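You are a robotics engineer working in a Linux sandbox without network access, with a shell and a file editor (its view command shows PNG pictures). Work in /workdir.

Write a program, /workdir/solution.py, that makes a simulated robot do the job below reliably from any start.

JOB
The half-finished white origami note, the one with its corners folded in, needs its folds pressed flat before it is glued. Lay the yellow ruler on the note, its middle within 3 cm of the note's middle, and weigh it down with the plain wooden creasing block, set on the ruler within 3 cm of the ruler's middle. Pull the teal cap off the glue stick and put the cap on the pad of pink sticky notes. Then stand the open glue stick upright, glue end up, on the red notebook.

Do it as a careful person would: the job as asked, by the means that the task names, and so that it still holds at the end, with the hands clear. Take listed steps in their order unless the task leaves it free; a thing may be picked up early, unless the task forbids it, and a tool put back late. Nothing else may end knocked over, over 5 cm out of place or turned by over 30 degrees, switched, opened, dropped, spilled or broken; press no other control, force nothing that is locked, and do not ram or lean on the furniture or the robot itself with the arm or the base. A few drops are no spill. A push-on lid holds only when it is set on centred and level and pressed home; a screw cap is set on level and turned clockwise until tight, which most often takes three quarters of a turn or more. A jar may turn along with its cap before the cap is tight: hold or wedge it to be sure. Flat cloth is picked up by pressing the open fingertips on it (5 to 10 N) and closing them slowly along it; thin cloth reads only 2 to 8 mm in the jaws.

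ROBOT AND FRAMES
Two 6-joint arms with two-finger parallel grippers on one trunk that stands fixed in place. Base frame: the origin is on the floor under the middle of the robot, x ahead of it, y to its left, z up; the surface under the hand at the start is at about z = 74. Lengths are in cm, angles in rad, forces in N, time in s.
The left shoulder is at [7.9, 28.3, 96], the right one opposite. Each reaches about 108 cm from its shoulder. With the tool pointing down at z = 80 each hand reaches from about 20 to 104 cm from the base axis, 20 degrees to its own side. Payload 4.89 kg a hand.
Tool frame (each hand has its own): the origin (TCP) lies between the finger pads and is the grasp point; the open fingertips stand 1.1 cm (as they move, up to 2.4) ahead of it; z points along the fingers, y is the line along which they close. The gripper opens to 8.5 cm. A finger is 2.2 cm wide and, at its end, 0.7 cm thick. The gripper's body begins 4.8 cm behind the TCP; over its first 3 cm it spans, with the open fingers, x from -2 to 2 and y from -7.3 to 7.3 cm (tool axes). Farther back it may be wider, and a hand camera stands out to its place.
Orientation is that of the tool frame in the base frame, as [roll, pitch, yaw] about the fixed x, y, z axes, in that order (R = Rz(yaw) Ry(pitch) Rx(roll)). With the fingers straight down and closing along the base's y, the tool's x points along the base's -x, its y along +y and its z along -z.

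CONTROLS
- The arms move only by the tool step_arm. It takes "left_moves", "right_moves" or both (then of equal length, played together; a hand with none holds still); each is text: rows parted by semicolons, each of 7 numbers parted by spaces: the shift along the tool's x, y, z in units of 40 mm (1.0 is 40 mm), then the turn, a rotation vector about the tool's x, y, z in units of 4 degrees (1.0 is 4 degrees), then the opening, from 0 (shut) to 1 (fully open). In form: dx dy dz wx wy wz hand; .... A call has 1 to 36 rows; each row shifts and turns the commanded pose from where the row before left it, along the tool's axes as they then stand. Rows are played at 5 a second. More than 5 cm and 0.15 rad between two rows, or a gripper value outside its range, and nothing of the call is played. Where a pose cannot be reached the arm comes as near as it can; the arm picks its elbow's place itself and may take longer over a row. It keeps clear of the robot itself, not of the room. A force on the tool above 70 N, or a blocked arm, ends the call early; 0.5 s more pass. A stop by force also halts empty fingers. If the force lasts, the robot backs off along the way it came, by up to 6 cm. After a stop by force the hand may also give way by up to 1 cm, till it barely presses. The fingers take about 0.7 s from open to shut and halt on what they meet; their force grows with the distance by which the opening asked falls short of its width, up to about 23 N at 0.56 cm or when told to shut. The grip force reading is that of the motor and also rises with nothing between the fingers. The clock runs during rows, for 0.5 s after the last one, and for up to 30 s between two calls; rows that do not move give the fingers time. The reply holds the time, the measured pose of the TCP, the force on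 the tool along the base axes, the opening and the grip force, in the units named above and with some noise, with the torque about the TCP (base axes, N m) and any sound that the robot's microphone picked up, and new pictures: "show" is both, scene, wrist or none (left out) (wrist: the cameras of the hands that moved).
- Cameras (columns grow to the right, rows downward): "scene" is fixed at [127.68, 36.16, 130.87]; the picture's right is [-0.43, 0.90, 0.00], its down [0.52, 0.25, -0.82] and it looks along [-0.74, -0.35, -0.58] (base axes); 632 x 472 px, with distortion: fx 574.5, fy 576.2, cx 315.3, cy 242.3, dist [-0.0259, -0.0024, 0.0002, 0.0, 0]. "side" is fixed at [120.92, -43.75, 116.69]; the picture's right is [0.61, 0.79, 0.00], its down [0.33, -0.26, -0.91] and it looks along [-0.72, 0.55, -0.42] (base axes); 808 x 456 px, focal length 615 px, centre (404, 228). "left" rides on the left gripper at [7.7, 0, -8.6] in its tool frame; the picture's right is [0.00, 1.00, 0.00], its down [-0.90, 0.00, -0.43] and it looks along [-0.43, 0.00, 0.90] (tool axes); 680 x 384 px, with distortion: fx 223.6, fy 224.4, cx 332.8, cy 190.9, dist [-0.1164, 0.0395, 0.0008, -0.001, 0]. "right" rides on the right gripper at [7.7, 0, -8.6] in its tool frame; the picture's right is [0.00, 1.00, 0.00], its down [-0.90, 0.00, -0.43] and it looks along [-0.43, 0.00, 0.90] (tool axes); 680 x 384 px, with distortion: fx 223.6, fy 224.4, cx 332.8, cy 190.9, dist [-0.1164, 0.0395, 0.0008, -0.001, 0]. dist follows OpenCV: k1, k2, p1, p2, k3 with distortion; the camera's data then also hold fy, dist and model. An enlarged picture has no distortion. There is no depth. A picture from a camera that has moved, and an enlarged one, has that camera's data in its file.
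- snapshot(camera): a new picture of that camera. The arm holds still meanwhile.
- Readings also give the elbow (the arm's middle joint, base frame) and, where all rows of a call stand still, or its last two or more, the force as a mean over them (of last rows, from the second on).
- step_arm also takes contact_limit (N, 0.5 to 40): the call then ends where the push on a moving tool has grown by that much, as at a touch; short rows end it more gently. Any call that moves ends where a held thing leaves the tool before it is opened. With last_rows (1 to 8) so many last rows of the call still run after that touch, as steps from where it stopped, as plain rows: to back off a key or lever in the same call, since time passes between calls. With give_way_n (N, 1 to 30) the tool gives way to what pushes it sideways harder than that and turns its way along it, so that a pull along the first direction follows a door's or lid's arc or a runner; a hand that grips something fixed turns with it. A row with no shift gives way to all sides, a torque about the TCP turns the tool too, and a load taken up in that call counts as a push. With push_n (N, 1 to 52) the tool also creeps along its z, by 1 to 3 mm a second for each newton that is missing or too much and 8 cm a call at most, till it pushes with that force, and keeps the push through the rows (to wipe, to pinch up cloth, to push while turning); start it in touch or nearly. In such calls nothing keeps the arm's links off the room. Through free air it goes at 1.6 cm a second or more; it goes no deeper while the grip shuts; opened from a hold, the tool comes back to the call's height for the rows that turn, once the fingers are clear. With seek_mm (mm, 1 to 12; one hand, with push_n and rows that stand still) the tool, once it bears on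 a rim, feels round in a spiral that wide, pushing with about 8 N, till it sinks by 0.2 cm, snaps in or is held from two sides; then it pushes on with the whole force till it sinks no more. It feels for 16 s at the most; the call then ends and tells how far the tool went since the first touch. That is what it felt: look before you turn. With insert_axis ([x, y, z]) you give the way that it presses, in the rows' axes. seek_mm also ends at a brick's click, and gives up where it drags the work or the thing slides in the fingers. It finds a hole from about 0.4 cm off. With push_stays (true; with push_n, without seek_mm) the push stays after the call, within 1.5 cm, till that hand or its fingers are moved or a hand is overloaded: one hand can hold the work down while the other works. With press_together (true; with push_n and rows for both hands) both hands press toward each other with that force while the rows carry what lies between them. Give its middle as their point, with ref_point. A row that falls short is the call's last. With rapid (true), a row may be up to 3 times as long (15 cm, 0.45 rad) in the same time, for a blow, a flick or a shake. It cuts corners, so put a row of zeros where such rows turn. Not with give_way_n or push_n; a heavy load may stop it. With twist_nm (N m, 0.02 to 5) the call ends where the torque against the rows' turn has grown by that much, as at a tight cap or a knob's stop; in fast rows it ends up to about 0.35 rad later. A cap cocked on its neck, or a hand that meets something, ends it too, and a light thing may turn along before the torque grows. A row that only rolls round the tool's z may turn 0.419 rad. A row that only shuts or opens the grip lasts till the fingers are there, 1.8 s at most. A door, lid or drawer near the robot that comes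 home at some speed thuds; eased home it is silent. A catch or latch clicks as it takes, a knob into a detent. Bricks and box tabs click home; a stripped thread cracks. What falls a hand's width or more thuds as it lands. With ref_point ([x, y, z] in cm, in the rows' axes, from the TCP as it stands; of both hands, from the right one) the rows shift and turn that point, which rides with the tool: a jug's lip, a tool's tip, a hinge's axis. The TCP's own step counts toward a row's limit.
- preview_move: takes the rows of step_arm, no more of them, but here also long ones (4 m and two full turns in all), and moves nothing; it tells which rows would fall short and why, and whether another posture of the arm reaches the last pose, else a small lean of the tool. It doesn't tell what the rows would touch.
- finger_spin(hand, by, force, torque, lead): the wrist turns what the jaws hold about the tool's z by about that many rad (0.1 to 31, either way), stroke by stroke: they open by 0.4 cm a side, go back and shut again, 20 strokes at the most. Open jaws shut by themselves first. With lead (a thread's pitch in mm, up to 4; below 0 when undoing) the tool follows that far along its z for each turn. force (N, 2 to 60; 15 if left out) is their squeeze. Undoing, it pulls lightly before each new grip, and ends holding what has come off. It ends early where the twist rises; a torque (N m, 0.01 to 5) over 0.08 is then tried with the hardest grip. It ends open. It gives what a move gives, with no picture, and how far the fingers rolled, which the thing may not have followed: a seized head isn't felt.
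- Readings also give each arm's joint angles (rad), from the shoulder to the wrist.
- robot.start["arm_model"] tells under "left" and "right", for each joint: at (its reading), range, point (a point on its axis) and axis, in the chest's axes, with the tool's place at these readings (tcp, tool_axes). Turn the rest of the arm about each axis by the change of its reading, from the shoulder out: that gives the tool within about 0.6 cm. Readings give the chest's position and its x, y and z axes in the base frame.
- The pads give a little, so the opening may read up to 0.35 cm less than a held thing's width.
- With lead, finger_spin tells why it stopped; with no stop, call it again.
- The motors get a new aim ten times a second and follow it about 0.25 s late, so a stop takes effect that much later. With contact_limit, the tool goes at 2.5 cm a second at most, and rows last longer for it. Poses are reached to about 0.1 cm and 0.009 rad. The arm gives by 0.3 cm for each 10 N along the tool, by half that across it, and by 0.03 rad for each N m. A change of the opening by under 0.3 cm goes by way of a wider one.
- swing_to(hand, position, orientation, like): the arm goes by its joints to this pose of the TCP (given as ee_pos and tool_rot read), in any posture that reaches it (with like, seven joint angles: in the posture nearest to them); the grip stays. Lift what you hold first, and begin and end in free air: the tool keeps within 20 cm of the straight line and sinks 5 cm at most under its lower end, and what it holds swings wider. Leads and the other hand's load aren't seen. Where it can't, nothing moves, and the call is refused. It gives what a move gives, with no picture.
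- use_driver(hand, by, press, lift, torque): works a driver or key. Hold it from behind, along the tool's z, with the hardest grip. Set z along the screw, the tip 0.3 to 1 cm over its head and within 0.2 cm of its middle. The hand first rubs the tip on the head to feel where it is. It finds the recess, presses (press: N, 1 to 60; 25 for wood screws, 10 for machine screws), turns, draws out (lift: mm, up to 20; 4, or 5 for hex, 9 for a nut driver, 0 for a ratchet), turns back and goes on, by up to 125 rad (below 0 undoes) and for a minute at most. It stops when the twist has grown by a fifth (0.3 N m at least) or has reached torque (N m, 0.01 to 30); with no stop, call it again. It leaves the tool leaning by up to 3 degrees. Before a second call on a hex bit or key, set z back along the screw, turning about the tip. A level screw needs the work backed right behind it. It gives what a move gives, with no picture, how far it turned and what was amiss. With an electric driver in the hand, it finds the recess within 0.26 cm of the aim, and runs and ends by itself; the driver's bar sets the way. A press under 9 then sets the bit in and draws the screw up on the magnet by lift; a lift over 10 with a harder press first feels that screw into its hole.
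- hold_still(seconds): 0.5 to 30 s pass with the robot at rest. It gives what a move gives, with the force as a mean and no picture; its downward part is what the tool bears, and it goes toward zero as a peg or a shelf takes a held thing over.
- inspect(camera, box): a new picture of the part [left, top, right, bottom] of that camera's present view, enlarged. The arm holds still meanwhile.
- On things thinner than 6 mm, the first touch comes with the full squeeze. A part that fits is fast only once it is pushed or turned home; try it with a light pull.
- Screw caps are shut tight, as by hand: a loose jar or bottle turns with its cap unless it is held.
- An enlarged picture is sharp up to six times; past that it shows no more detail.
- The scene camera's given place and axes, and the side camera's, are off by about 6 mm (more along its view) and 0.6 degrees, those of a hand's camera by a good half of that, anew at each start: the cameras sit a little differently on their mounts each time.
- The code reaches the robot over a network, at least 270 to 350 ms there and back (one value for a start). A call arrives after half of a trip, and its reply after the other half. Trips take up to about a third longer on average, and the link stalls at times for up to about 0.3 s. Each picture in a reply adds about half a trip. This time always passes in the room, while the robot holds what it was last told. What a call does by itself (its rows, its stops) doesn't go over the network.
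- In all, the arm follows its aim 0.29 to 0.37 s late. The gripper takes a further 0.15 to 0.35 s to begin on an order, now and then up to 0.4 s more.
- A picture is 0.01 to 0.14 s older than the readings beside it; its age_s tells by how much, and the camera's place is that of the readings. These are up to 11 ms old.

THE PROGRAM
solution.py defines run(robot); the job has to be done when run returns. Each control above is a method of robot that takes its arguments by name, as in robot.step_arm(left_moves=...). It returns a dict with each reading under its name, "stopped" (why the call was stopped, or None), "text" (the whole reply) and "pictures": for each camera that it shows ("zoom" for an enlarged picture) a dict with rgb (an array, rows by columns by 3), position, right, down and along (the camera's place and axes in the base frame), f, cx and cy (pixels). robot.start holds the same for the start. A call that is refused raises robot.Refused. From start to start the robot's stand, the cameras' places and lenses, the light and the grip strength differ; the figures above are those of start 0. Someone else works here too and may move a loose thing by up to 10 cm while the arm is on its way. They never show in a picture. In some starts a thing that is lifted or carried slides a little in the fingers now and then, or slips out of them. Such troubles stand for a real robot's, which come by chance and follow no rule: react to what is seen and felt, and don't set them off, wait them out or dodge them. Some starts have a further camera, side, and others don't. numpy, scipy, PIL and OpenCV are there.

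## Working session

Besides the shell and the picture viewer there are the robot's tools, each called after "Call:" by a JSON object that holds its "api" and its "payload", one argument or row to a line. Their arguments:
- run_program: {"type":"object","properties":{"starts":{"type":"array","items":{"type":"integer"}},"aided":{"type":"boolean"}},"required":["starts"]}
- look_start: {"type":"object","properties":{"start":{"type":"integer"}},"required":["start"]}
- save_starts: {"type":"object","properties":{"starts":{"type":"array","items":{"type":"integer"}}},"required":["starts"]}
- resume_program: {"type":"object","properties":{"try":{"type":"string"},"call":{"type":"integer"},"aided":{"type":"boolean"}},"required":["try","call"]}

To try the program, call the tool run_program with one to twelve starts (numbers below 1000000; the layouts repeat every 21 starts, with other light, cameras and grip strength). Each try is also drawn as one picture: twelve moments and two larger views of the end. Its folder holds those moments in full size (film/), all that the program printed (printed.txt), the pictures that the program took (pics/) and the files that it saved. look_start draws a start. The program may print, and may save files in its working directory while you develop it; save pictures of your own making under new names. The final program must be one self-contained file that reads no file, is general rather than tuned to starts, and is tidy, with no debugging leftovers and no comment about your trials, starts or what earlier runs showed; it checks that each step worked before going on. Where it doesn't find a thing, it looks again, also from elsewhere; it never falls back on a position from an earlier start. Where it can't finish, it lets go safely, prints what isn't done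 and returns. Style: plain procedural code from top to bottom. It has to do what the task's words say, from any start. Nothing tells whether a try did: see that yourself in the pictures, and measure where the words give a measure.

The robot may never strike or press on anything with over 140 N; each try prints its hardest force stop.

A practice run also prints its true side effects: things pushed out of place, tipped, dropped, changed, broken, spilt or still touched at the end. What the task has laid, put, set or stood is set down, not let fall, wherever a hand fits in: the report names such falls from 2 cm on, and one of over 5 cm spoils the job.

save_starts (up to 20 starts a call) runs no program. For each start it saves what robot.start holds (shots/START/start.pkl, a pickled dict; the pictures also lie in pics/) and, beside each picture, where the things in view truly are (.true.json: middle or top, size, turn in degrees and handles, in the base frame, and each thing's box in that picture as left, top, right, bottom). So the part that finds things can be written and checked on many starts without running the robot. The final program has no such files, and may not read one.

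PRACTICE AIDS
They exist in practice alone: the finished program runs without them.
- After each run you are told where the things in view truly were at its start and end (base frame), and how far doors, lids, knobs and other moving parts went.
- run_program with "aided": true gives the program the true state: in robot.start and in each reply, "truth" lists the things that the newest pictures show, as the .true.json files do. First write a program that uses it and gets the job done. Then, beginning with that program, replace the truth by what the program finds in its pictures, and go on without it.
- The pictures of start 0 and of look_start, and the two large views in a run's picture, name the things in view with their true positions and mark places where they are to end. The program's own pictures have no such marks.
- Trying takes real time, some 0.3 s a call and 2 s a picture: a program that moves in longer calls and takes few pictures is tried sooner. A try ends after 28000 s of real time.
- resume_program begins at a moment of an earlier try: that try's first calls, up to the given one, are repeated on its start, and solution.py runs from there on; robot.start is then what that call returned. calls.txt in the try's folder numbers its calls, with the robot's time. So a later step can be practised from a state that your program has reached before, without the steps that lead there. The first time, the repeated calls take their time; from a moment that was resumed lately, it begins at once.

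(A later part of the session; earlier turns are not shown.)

Call:
{"api": "run_program", "payload": {
  "starts": [59,2317,15842,48113,90276,173509,264431,388720,501967,642058,777214,935603],
  "aided": false
}}

```text
start 59: the program ran to its end; ended at 537 s after 207 calls; force stops 0; side effects: none; picture: runs/048_start59/film.png
truly, at the start (base frame, cm): ruler middle [65.5, 18.9, 74.1], turned -90.0 degrees; folded note middle [82.1, -22.0, 74.4]; creasing block middle [80.0, 2.0, 75.2], turned -90.0 degrees; glue stick middle [93.0, 0.0, 78.5], turned -90.0 degrees; notebook middle [87.0, 18.0, 74.6], turned -90.0 degrees; glue stick cap middle [93.0, 0.0, 82.2], turned -90.0 degrees; sticky notes middle [100.0, -13.0, 74.5], turned -90.0 degrees
truly, at the end (base frame, cm): ruler middle [81.5, -22.0, 74.2], turned -60.0 degrees; folded note middle [82.1, -22.0, 74.1]; creasing block middle [81.5, -21.9, 75.6], turned -59.0 degrees; glue stick middle [87.2, 17.8, 79.8], turned -135.0 degrees; notebook middle [87.0, 18.0, 74.6], turned -90.0 degrees; glue stick cap middle [100.3, -13.2, 76.5], turned 159.0 degrees; sticky notes middle [100.0, -13.0, 74.5], turned -90.0 degrees; pencil middle [107.9, -36.1, 82.7], turned -89.0 degrees; origami square middle [70.5, 57.0, 74.0]; colored pencil middle [107.9, -36.9, 82.6], turned -90.0 degrees; hole punch lever middle [109.8, 30.0, 79.5], turned to -0.0 degrees (shut 0.0, open 27.0); colored pencil middle [107.9, -37.7, 82.7], turned -91.0 degrees; pencil pot middle [106.0, -36.9, 78.8], turned -90.0 degrees; hole punch middle [108.7, 29.9, 76.2], turned -84.0 degrees
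truly, parts that move: hole punch lever turns from 0 (shut) to 27 (open) degrees: -0 at the start, -0 to -0 on the way, -0 at the end; embosser lever turns from 0 (shut) to 18 (open) degrees: -0 at the start, -0 to -0 on the way, -0 at the end; crayon case lid turns from 0 (shut) to 115 (open) degrees: -0 at the start, -0 to -0 on the way, -0 at the end; pencil sharpener crank turns from 0 (shut) to 360 (open) degrees: 0 at the start, 0 to 0 on the way, 0 at the end
Trouble: the ruler slipped from the fingers
Trouble: the cap slipped from the fingers
All done.

start 2317: the program ran to its end; ended at 600 s after 227 calls; force stops 0; side effects: none; picture: runs/048_start2317/film.png
truly, at the start (base frame, cm): ruler middle [65.5, 18.9, 74.1], turned -90.0 degrees; folded note middle [82.1, -22.0, 74.4]; creasing block middle [80.0, 2.0, 75.2], turned -90.0 degrees; glue stick middle [93.0, 0.0, 78.5], turned -90.0 degrees; notebook middle [87.0, 18.0, 74.6], turned -90.0 degrees; origami square middle [70.5, 57.0, 74.0]
truly, at the end (base frame, cm): ruler middle [81.4, -21.7, 74.2], turned -59.0 degrees; folded note middle [82.0, -22.1, 74.1]; creasing block middle [80.8, -21.4, 75.6], turned -59.0 degrees; glue stick middle [86.7, 17.7, 79.8], turned -119.0 degrees; notebook middle [87.0, 18.0, 74.6], turned -90.0 degrees; glue stick cap middle [99.4, -13.4, 76.5], turned 170.0 degrees; sticky notes middle [100.0, -13.0, 74.5], turned -90.0 degrees; origami square middle [70.5, 57.0, 74.0]; pencil middle [107.9, -36.1, 82.7], turned -89.0 degrees; colored pencil middle [107.9, -36.9, 82.6], turned -90.0 degrees; hole punch lever middle [109.8, 30.0, 79.5], turned to -0.0 degrees (shut 0.0, open 27.0); colored pencil middle [107.9, -37.7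, 82.7], turned -91.0 degrees; pencil pot middle [106.0, -36.9, 78.8], turned -90.0 degrees
truly, parts that move: hole punch lever turns from 0 (shut) to 27 (open) degrees: -0 at the start, -0 to -0 on the way, -0 at the end; embosser lever turns from 0 (shut) to 18 (open) degrees: -0 at the start, -0 to -0 on the way, -0 at the end; crayon case lid turns from 0 (shut) to 115 (open) degrees: -0 at the start, -0 to -0 on the way, -0 at the end; pencil sharpener crank turns from 0 (shut) to 360 (open) degrees: 0 at the start, 0 to 0 on the way, 0 at the end
Trouble: the ruler slipped from the fingers
Trouble: the ruler slipped from the fingers
Trouble: the block slipped from the fingers
All done.

start 15842: the program ran to its end; ended at 476 s after 175 calls; force stops 0; side effects: none; picture: runs/048_start15842/film.png
truly, at the start (base frame, cm): ruler middle [65.5, 23.9, 74.1], turned -90.0 degrees; folded note middle [82.1, -17.0, 74.4]; creasing block middle [80.0, 7.0, 75.2], turned -90.0 degrees; glue stick middle [93.0, 5.0, 78.5], turned -90.0 degrees; notebook middle [87.0, 23.0, 74.6], turned -90.0 degrees; glue stick cap middle [93.0, 5.0, 82.2], turned -90.0 degrees; pencil middle [107.9, -31.1, 82.7], turned -89.0 degrees; colored pencil middle [107.9, -31.9, 82.6], turned -90.0 degrees; colored pencil middle [107.9, -32.7, 82.7], turned -91.0 degrees; origami square middle [70.5, 62.0, 74.0]; pencil pot middle [106.0, -31.9, 78.8], turned -90.0 degrees; sticky notes middle [100.0, -8.0, 74.5], turned -90.0 degrees
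truly, at the end (base frame, cm): ruler middle [81.5, -17.0, 74.2], turned -60.0 degrees; folded note middle [82.0, -17.0, 74.1]; creasing block middle [81.0, -17.2, 75.6], turned -59.0 degrees; glue stick middle [87.0, 22.9, 79.8], turned -119.0 degrees; notebook middle [87.0, 23.0, 74.6], turned -90.0 degrees; glue stick cap middle [100.1, -8.2, 76.5], turned 170.0 degrees; sticky notes middle [100.0, -8.0, 74.5], turned -90.0 degrees; pencil middle [107.9, -31.1, 82.7], turned -89.0 degrees; colored pencil middle [107.9, -31.9, 82.6], turned -90.0 degrees; colored pencil middle [107.9, -32.7, 82.7], turned -91.0 degrees; pencil pot middle [106.0, -31.9, 78.8], turned -90.0 degrees; hole punch lever middle [109.8, 35.0, 79.5], turned to -0.0 degrees (shut 0.0, open 27.0)
truly, parts that move: hole punch lever turns from 0 (shut) to 27 (open) degrees: -0 at the start, -0 to -0 on the way, -0 at the end; crayon case lid turns from 0 (shut) to 115 (open) degrees: -0 at the start, -0 to -0 on the way, -0 at the end; embosser lever turns from 0 (shut) to 18 (open) degrees: -0 at the start, -0 to -0 on the way, -0 at the end; pencil sharpener crank turns from 0 (shut) to 360 (open) degrees: 0 at the start, 0 to 0 on the way, 0 at the end
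Trouble: the ruler has been moved
All done.

start 48113: the program ran to its end; ended at 417 s after 159 calls; force stops 0; side effects: none; picture: runs/048_start48113/film.png
truly, at the start (base frame, cm): ruler middle [65.5, 23.9, 74.1], turned -90.0 degrees; folded note middle [82.1, -17.0, 74.4]; creasing block middle [80.0, 7.0, 75.2], turned -90.0 degrees; glue stick middle [93.0, 5.0, 78.5], turned -90.0 degrees; notebook middle [87.0, 23.0, 74.6], turned -90.0 degrees; glue stick cap middle [93.0, 5.0, 82.2], turned -90.0 degrees; sticky notes middle [100.0, -8.0, 74.5], turned -90.0 degrees
truly, at the end (base frame, cm): ruler middle [81.2, -16.6, 74.2], turned -60.0 degrees; folded note middle [82.1, -17.0, 74.1]; creasing block middle [81.0, -16.9, 75.6], turned -60.0 degrees; glue stick middle [87.0, 22.0, 79.8], turned -119.0 degrees; notebook middle [87.0, 23.0, 74.6], turned -90.0 degrees; glue stick cap middle [99.5, -8.6, 76.5], turned 170.0 degrees; sticky notes middle [100.0, -8.0, 74.5], turned -90.0 degrees; pencil middle [107.9, -31.1, 82.7], turned -89.0 degrees; colored pencil middle [107.9, -32.7, 82.7], turned -91.0 degrees; pencil pot middle [106.0, -31.9, 78.8], turned -90.0 degrees; hole punch lever middle [109.8, 35.0, 79.5], turned to -0.0 degrees (shut 0.0, open 27.0)
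truly, parts that move: hole punch lever turns from 0 (shut) to 27 (open) degrees: -0 at the start, -0 to -0 on the way, -0 at the end; crayon case lid turns from 0 (shut) to 115 (open) degrees: -0 at the start, -0 to -0 on the way, -0 at the end; embosser lever turns from 0 (shut) to 18 (open) degrees: -0 at the start, -0 to -0 on the way, -0 at the end; pencil sharpener crank turns from 0 (shut) to 360 (open) degrees: 0 at the start, 0 to 0 on the way, 0 at the end
All done.

start 90276: the program ran to its end; ended at 419 s after 160 calls; force stops 0; side effects: none; picture: runs/048_start90276/film.png
truly, at the start (base frame, cm): ruler middle [65.5, 23.9, 74.1], turned -90.0 degrees; folded note middle [82.1, -17.0, 74.4]; creasing block middle [80.0, 7.0, 75.2], turned -90.0 degrees; glue stick middle [93.0, 5.0, 78.5], turned -90.0 degrees; notebook middle [87.0, 23.0, 74.6], turned -90.0 degrees; glue stick cap middle [93.0, 5.0, 82.2], turned -90.0 degrees; origami square middle [70.5, 62.0, 74.0]
truly, at the end (base frame, cm): ruler middle [81.4, -16.6, 74.2], turned -60.0 degrees; folded note middle [81.9, -17.0, 74.1]; creasing block middle [80.5, -16.6, 75.6], turned -60.0 degrees; glue stick middle [87.2, 22.6, 79.8], turned -110.0 degrees; notebook middle [87.0, 23.0, 74.6], turned -90.0 degrees; glue stick cap middle [99.3, -8.2, 76.5], turned 166.0 degrees; sticky notes middle [100.0, -8.0, 74.5], turned -90.0 degrees; pencil middle [107.9, -31.1, 82.7], turned -89.0 degrees; colored pencil middle [107.9, -31.9, 82.6], turned -90.0 degrees; colored pencil middle [107.9, -32.7, 82.7], turned -91.0 degrees; pencil pot middle [106.0, -31.9, 78.8], turned -90.0 degrees; hole punch lever middle [109.8, 35.0, 79.5], turned to -0.0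 degrees (shut 0.0, open 27.0)
truly, parts that move: hole punch lever turns from 0 (shut) to 27 (open) degrees: -0 at the start, -0 to -0 on the way, -0 at the end; crayon case lid turns from 0 (shut) to 115 (open) degrees: -0 at the start, -0 to -0 on the way, -0 at the end; embosser lever turns from 0 (shut) to 18 (open) degrees: -0 at the start, -0 to -0 on the way, -0 at the end; pencil sharpener crank turns from 0 (shut) to 360 (open) degrees: 0 at the start, 0 to 0 on the way, 0 at the end
All done.

start 173509: the program ran to its end; ended at 489 s after 178 calls; force stops 0; side effects: none; picture: runs/048_start173509/film.png
truly, at the start (base frame, cm): ruler middle [65.5, 18.9, 74.1], turned -90.0 degrees; folded note middle [82.1, -22.0, 74.4]; creasing block middle [80.0, 2.0, 75.2], turned -90.0 degrees; glue stick middle [93.0, 0.0, 78.5], turned -90.0 degrees; notebook middle [87.0, 18.0, 74.6], turned -90.0 degrees; origami square middle [70.5, 57.0, 74.0]; glue stick cap middle [93.0, 0.0, 82.2], turned -90.0 degrees; pencil middle [107.9, -36.1, 82.7], turned -89.0 degrees; colored pencil middle [107.9, -37.7, 82.7], turned -91.0 degrees; sticky notes middle [100.0, -13.0, 74.5], turned -90.0 degrees; pencil pot middle [106.0, -36.9, 78.8], turned -90.0 degrees
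truly, at the end (base frame, cm): ruler middle [81.4, -21.8, 74.2], turned -59.0 degrees; folded note middle [82.1, -22.0, 74.1]; creasing block middle [81.3, -22.3, 75.6], turned -59.0 degrees; glue stick middle [87.2, 16.9, 79.8], turned -135.0 degrees; notebook middle [87.0, 18.0, 74.6], turned -90.0 degrees; glue stick cap middle [100.1, -13.4, 76.5], turned 156.0 degrees; sticky notes middle [100.0, -13.0, 74.5], turned -90.0 degrees; pencil middle [107.9, -36.1, 82.7], turned -89.0 degrees; origami square middle [70.5, 57.0, 74.0]; colored pencil middle [107.9, -36.9, 82.6], turned -90.0 degrees; hole punch lever middle [109.8, 30.0, 79.5], turned to -0.0 degrees (shut 0.0, open 27.0); colored pencil middle [107.9, -37.7, 82.7], turned -91.0 degrees; pencil pot middle [106.0, -36.9, 78.8], turned -90.0 degrees; hole punch middle [108.7, 29.9, 76.2], turned -84.0 degrees
truly, parts that move: hole punch lever turns from 0 (shut) to 27 (open) degrees: -0 at the start, -0 to -0 on the way, -0 at the end; crayon case lid turns from 0 (shut) to 115 (open) degrees: -0 at the start, -0 to -0 on the way, -0 at the end; embosser lever turns from 0 (shut) to 18 (open) degrees: -0 at the start, -0 to -0 on the way, -0 at the end; pencil sharpener crank turns from 0 (shut) to 360 (open) degrees: 0 at the start, 0 to 0 on the way, 0 at the end
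Trouble: the ruler slipped from the fingers
All done.

start 264431: the program ran to its end; ended at 484 s after 183 calls; force stops 0; side effects: none; picture: runs/048_start264431/film.png
truly, at the start (base frame, cm): ruler middle [65.5, 23.9, 74.1], turned -90.0 degrees; folded note middle [82.1, -17.0, 74.4]; creasing block middle [80.0, 7.0, 75.2], turned -90.0 degrees; glue stick middle [93.0, 5.0, 78.5], turned -90.0 degrees; notebook middle [87.0, 23.0, 74.6], turned -90.0 degrees; glue stick cap middle [93.0, 5.0, 82.2], turned -90.0 degrees; origami square middle [70.5, 62.0, 74.0]
truly, at the end (base frame, cm): ruler middle [82.1, -17.0, 74.2], turned -61.0 degrees; folded note middle [82.2, -17.0, 74.1]; creasing block middle [81.7, -16.8, 75.6], turned -61.0 degrees; glue stick middle [86.9, 22.2, 79.8], turned -120.0 degrees; notebook middle [87.0, 23.0, 74.6], turned -90.0 degrees; pencil middle [107.9, -31.1, 82.7], turned -89.0 degrees; pencil pot middle [106.0, -31.9, 78.8], turned -90.0 degrees; glue stick cap middle [99.8, -8.1, 76.5], turned 170.0 degrees; sticky notes middle [100.0, -8.0, 74.5], turned -90.0 degrees; eraser middle [106.3, -36.3, 74.9], turned -34.0 degrees; tape roll middle [107.8, -41.0, 78.3], turned -20.0 degrees; hole punch lever middle [109.8, 35.0, 79.5], turned to -0.0 degrees (shut 0.0, open 27.0); tape dispenser middle [108.2, -41.2, 76.8], turned -20.0 degrees; pen cap middle [104.6, -44.1, 74.5], turned -158.0 degrees; hole punch middle [108.7, 34.9, 76.2], turned -84.0 degrees; black pen middle [106.8, -49.6, 74.5], turned -158.0 degrees
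truly, parts that move: hole punch lever turns from 0 (shut) to 27 (open) degrees: -0 at the start, -0 to -0 on the way, -0 at the end; embosser lever turns from 0 (shut) to 18 (open) degrees: -0 at the start, -0 to -0 on the way, -0 at the end; crayon case lid turns from 0 (shut) to 115 (open) degrees: -0 at the start, -0 to -0 on the way, -0 at the end; pencil sharpener crank turns from 0 (shut) to 360 (open) degrees: 0 at the start, 0 to 0 on the way, 0 at the end
All done.

start 388720: the program ran to its end; ended at 577 s after 219 calls; force stops 0; side effects: none; picture: runs/048_start388720/film.png
truly, at the start (base frame, cm): ruler middle [65.5, 18.9, 74.1], turned -90.0 degrees; folded note middle [82.1, -22.0, 74.4]; creasing block middle [80.0, 2.0, 75.2], turned -90.0 degrees; glue stick middle [93.0, 0.0, 78.5], turned -90.0 degrees; notebook middle [87.0, 18.0, 74.6], turned -90.0 degrees; origami square middle [70.5, 57.0, 74.0]
truly, at the end (base frame, cm): ruler middle [81.8, -22.2, 74.2], turned -60.0 degrees; folded note middle [81.8, -22.2, 74.1]; creasing block middle [81.5, -22.3, 75.6], turned -60.0 degrees; glue stick middle [87.4, 17.5, 79.8], turned -110.0 degrees; notebook middle [87.0, 18.0, 74.6], turned -90.0 degrees; glue stick cap middle [100.0, -13.1, 76.5], turned 179.0 degrees; sticky notes middle [100.0, -13.0, 74.5], turned -90.0 degrees; pencil middle [107.9, -36.0, 82.7], turned -89.0 degrees; origami square middle [70.5, 57.0, 74.0]; colored pencil middle [107.9, -37.7, 82.7], turned -91.0 degrees; hole punch lever middle [109.8, 30.0, 79.5], turned to -0.0 degrees (shut 0.0, open 27.0); pencil pot middle [106.1, -36.9, 78.8], turned -90.0 degrees
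truly, parts that move: hole punch lever turns from 0 (shut) to 27 (open) degrees: -0 at the start, -0 to -0 on the way, -0 at the end; crayon case lid turns from 0 (shut) to 115 (open) degrees: -0 at the start, -0 to -0 on the way, -0 at the end; embosser lever turns from 0 (shut) to 18 (open) degrees: -0 at the start, -0 to -0 on the way, -0 at the end; pencil sharpener crank turns from 0 (shut) to 360 (open) degrees: 0 at the start, 0 to 0 on the way, 0 at the end
Trouble: the ruler slipped from the fingers
Trouble: the ruler slipped from the fingers
Trouble: the block slipped from the fingers
All done.

start 501967: the program ran to its end; ended at 412 s after 157 calls; force stops 0; side effects: none; picture: runs/048_start501967/film.png
truly, at the start (base frame, cm): ruler middle [65.5, 18.9, 74.1], turned -90.0 degrees; folded note middle [82.1, -22.0, 74.4]; creasing block middle [80.0, 2.0, 75.2], turned -90.0 degrees; glue stick middle [93.0, 0.0, 78.5], turned -90.0 degrees; notebook middle [87.0, 18.0, 74.6], turned -90.0 degrees; origami square middle [70.5, 57.0, 74.0]; glue stick cap middle [93.0, 0.0, 82.2], turned -90.0 degrees
truly, at the end (base frame, cm): ruler middle [81.3, -21.9, 74.2], turned -60.0 degrees; folded note middle [82.1, -22.0, 74.1]; creasing block middle [80.7, -21.6, 75.6], turned -59.0 degrees; glue stick middle [86.8, 18.3, 79.8], turned -106.0 degrees; notebook middle [87.0, 18.0, 74.6], turned -90.0 degrees; glue stick cap middle [99.9, -12.9, 76.5], turned -172.0 degrees; sticky notes middle [100.0, -13.0, 74.5], turned -90.0 degrees; pencil middle [107.9, -36.1, 82.7], turned -89.0 degrees; origami square middle [70.5, 57.0, 74.0]; colored pencil middle [107.9, -36.9, 82.6], turned -90.0 degrees; colored pencil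 middle [107.9, -37.7, 82.7], turned -91.0 degrees; hole punch lever middle [109.8, 30.0, 79.5], turned to -0.0 degrees (shut 0.0, open 27.0); pencil pot middle [106.0, -36.9, 78.8], turned -90.0 degrees
truly, parts that move: hole punch lever turns from 0 (shut) to 27 (open) degrees: -0 at the start, -0 to -0 on the way, -0 at the end; embosser lever turns from 0 (shut) to 18 (open) degrees: -0 at the start, -0 to -0 on the way, -0 at the end; crayon case lid turns from 0 (shut) to 115 (open) degrees: -0 at the start, -0 to -0 on the way, -0 at the end; pencil sharpener crank turns from 0 (shut) to 360 (open) degrees: 0 at the start, 0 to 0 on the way, 0 at the end
All done.

start 642058: the program ran to its end; ended at 414 s after 151 calls; force stops 0; side effects: none; picture: runs/048_start642058/film.png
truly, at the start (base frame, cm): ruler middle [65.5, 18.9, 74.1], turned -90.0 degrees; folded note middle [82.1, -22.0, 74.4]; creasing block middle [80.0, 2.0, 75.2], turned -90.0 degrees; glue stick middle [93.0, 0.0, 78.5], turned -90.0 degrees; notebook middle [87.0, 18.0, 74.6], turned -90.0 degrees; origami square middle [70.5, 57.0, 74.0]; glue stick cap middle [93.0, 0.0, 82.2], turned -90.0 degrees
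truly, at the end (base frame, cm): ruler middle [81.9, -22.1, 74.2], turned -59.0 degrees; folded note middle [82.1, -22.0, 74.1]; creasing block middle [81.7, -22.4, 75.6], turned -59.0 degrees; glue stick middle [87.0, 18.0, 79.8], turned -120.0 degrees; notebook middle [87.0, 18.0, 74.6], turned -90.0 degrees; glue stick cap middle [100.2, -13.3, 76.5], turned 170.0 degrees; sticky notes middle [100.0, -13.0, 74.5], turned -90.0 degrees; pencil middle [107.9, -36.1, 82.7], turned -89.0 degrees; origami square middle [70.5, 57.0, 74.0]; colored pencil middle [107.9, -36.9, 82.6], turned -90.0 degrees; hole punch lever middle [109.8, 30.0, 79.5], turned to -0.0 degrees (shut 0.0, open 27.0); colored pencil middle [107.9, -37.7, 82.7], turned -91.0 degrees; pencil pot middle [106.0, -36.9, 78.8], turned -90.0 degrees
truly, parts that move: hole punch lever turns from 0 (shut) to 27 (open) degrees: -0 at the start, -0 to -0 on the way, -0 at the end; crayon case lid turns from 0 (shut) to 115 (open) degrees: -0 at the start, -0 to -0 on the way, -0 at the end; embosser lever turns from 0 (shut) to 18 (open) degrees: -0 at the start, -0 to -0 on the way, -0 at the end; pencil sharpener crank turns from 0 (shut) to 360 (open) degrees: 0 at the start, 0 to 0 on the way, 0 at the end
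All done.

start 777214: the program ran to its end; ended at 405 s after 153 calls; force stops 0; side effects: none; picture: runs/048_start777214/film.png
truly, at the start (base frame, cm): ruler middle [65.5, 18.9, 74.1], turned -90.0 degrees; folded note middle [82.1, -22.0, 74.4]; creasing block middle [80.0, 2.0, 75.2], turned -90.0 degrees; glue stick middle [93.0, 0.0, 78.5], turned -90.0 degrees; notebook middle [87.0, 18.0, 74.6], turned -90.0 degrees; origami square middle [70.5, 57.0, 74.0]; glue stick cap middle [93.0, 0.0, 82.2], turned -90.0 degrees
truly, at the end (base frame, cm): ruler middle [81.4, -21.9, 74.2], turned -60.0 degrees; folded note middle [82.1, -22.0, 74.1]; creasing block middle [81.0, -22.0, 75.6], turned -59.0 degrees; glue stick middle [87.3, 17.3, 79.8], turned -120.0 degrees; notebook middle [87.0, 18.0, 74.6], turned -90.0 degrees; glue stick cap middle [99.8, -13.2, 76.5], turned 171.0 degrees; sticky notes middle [100.0, -13.0, 74.5], turned -90.0 degrees; pencil middle [107.9, -36.1, 82.7], turned -89.0 degrees; origami square middle [70.5, 57.0, 74.0]; colored pencil middle [107.9, -36.9, 82.6], turned -90.0 degrees; hole punch lever middle [109.8, 30.0, 79.5], turned to -0.0 degrees (shut 0.0, open 27.0); colored pencil middle [107.9, -37.7, 82.7], turned -91.0 degrees; pencil pot middle [106.0, -36.9, 78.8], turned -90.0 degrees; hole punch middle [108.7, 29.9, 76.2], turned -84.0 degrees
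truly, parts that move: hole punch lever turns from 0 (shut) to 27 (open) degrees: -0 at the start, -0 to -0 on the way, -0 at the end; embosser lever turns from 0 (shut) to 18 (open) degrees: -0 at the start, -0 to -0 on the way, -0 at the end; crayon case lid turns from 0 (shut) to 115 (open) degrees: -0 at the start, -0 to -0 on the way, -0 at the end; pencil sharpener crank turns from 0 (shut) to 360 (open) degrees: 0 at the start, 0 to 0 on the way, 0 at the end
All done.

start 935603: the program ran to its end; ended at 645 s after 242 calls; force stops 0; side effects: none; picture: runs/048_start935603/film.png
truly, at the start (base frame, cm): ruler middle [65.5, 23.9, 74.1], turned -90.0 degrees; folded note middle [82.1, -17.0, 74.4]; creasing block middle [80.0, 7.0, 75.2], turned -90.0 degrees; glue stick middle [93.0, 5.0, 78.5], turned -90.0 degrees; notebook middle [87.0, 23.0, 74.6], turned -90.0 degrees; origami square middle [70.5, 62.0, 74.0]
truly, at the end (base frame, cm): ruler middle [81.3, -16.6, 74.2], turned -58.0 degrees; folded note middle [82.0, -17.2, 74.1]; creasing block middle [80.3, -16.3, 75.6], turned -59.0 degrees; glue stick middle [87.0, 22.2, 79.8], turned -119.0 degrees; notebook middle [87.0, 23.0, 74.6], turned -90.0 degrees; glue stick cap middle [99.5, -8.2, 76.5], turned 170.0 degrees; sticky notes middle [100.0, -8.0, 74.5], turned -90.0 degrees; pencil middle [107.9, -31.1, 82.7], turned -89.0 degrees; colored pencil middle [107.9, -31.9, 82.6], turned -90.0 degrees; colored pencil middle [107.9, -32.7, 82.7], turned -91.0 degrees; pencil pot middle [106.0, -31.9, 78.8], turned -90.0 degrees; hole punch lever middle [109.8, 35.0, 79.5], turned to -0.0 degrees (shut 0.0, open 27.0)
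truly, parts that move: hole punch lever turns from 0 (shut) to 27 (open) degrees: -0 at the start, -0 to -0 on the way, -0 at the end; crayon case lid turns from 0 (shut) to 115 (open) degrees: -0 at the start, -0 to -0 on the way, -0 at the end; embosser lever turns from 0 (shut) to 18 (open) degrees: -0 at the start, -0 to -0 on the way, -0 at the end; pencil sharpener crank turns from 0 (shut) to 360 (open) degrees: 0 at the start, 0 to 0 on the way, 0 at the end
Trouble: the ruler slipped from the fingers
Trouble: the block slipped from the fingers
Trouble: the block slipped from the fingers
Trouble: the block slipped from the fingers
All done.
```

View /workdir/runs/048_start935603/film.png

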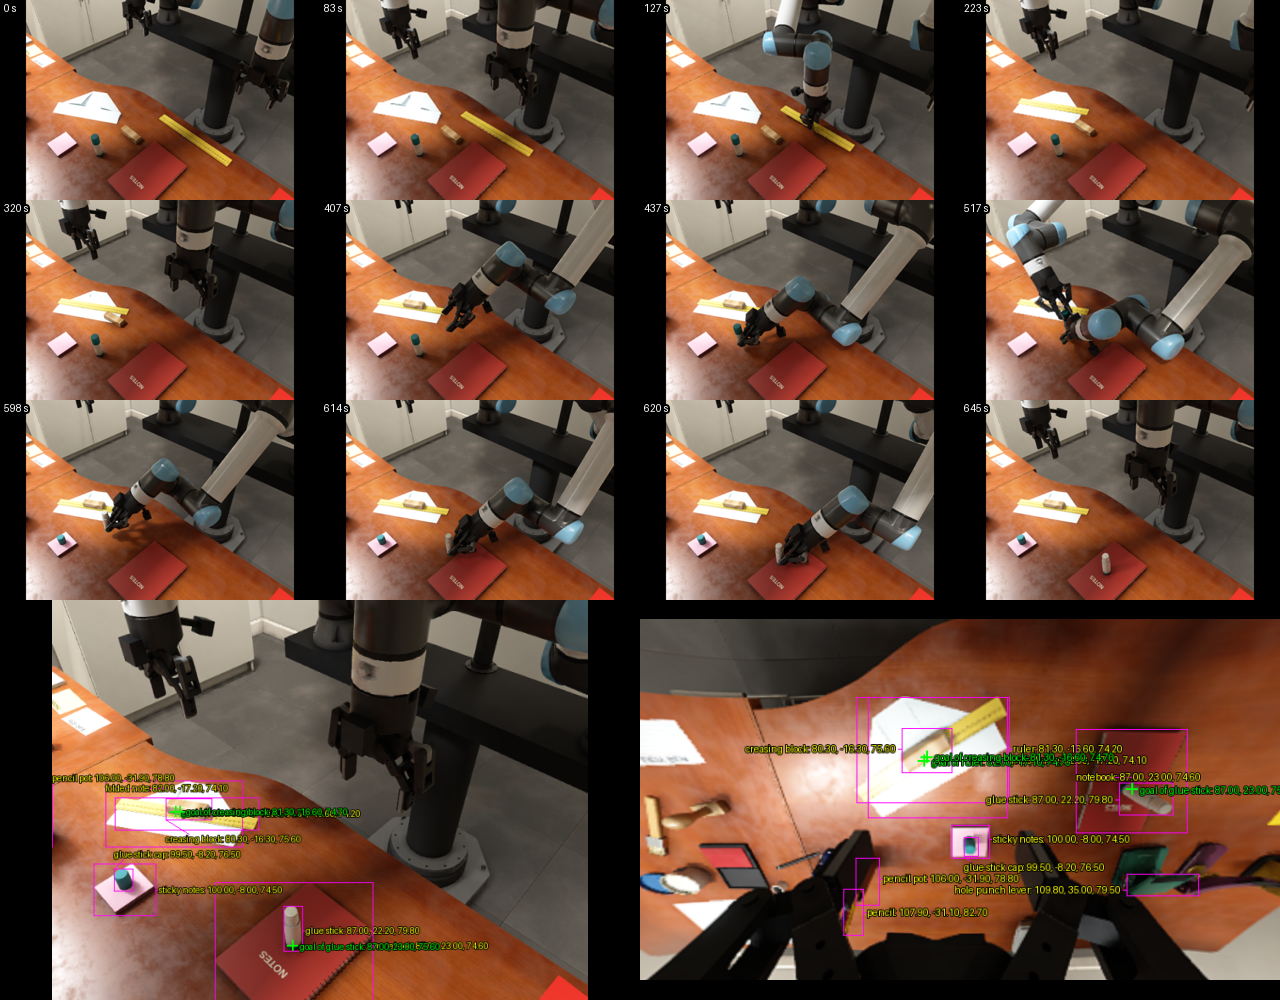

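```bash
cd /workdir; cmp solution.py runs/048_start935603/solution.py && cmp solution.py runs/047_start88/solution.py && echo "same as run"; grep -n "open(\|pickle\|truth\|imwrite\|TRUE" solution.py; grep -c slipped runs/04[78]_start*/printed.txt | grep -v ":0"; cat runs/04[78]_start*/printed.txt | sort | uniq -c; python3 - <<'E'
import glob
from PIL import Image, ImageDraw
ds=sorted(glob.glob('runs/04[78]_start*'))
W=Image.new('RGB',(6*300,4*224))
for i,d in enumerate(ds):
    b=Image.open(sorted(glob.glob(d+'/pics/*_scene.png'))[-1]).convert('RGB').resize((300,224))
    ImageDraw.Draw(b).text((4,4),d.split('start')[1],fill='cyan'); W.paste(b,(i%6*300,i//6*224))
W.save('v.png')
E
```

```text
same as run
runs/047_start90/printed.txt:2
runs/047_start91/printed.txt:1
runs/047_start97/printed.txt:1
runs/047_start99/printed.txt:1
runs/048_start173509/printed.txt:1
runs/048_start2317/printed.txt:3
runs/048_start388720/printed.txt:3
runs/048_start59/printed.txt:2
runs/048_start935603/printed.txt:4
     24 All done.
      7 Trouble: the block slipped from the fingers
      1 Trouble: the cap slipped from the fingers
      3 Trouble: the ruler has been moved
     10 Trouble: the ruler slipped from the fingers
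```

View /workdir/v.png

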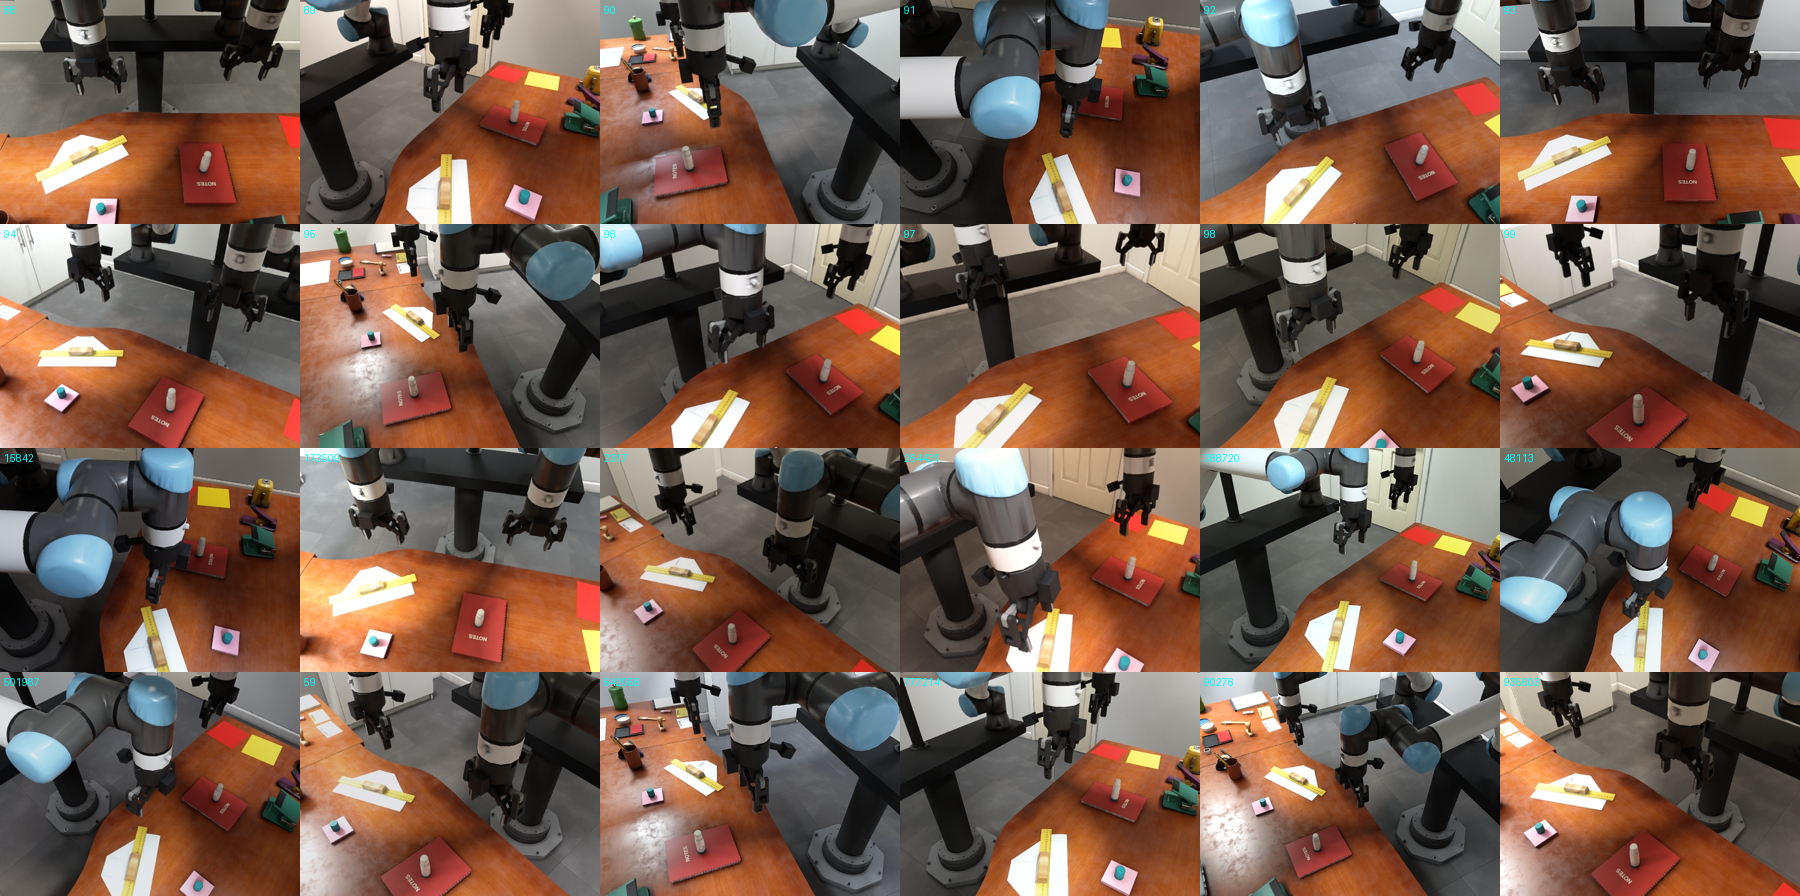

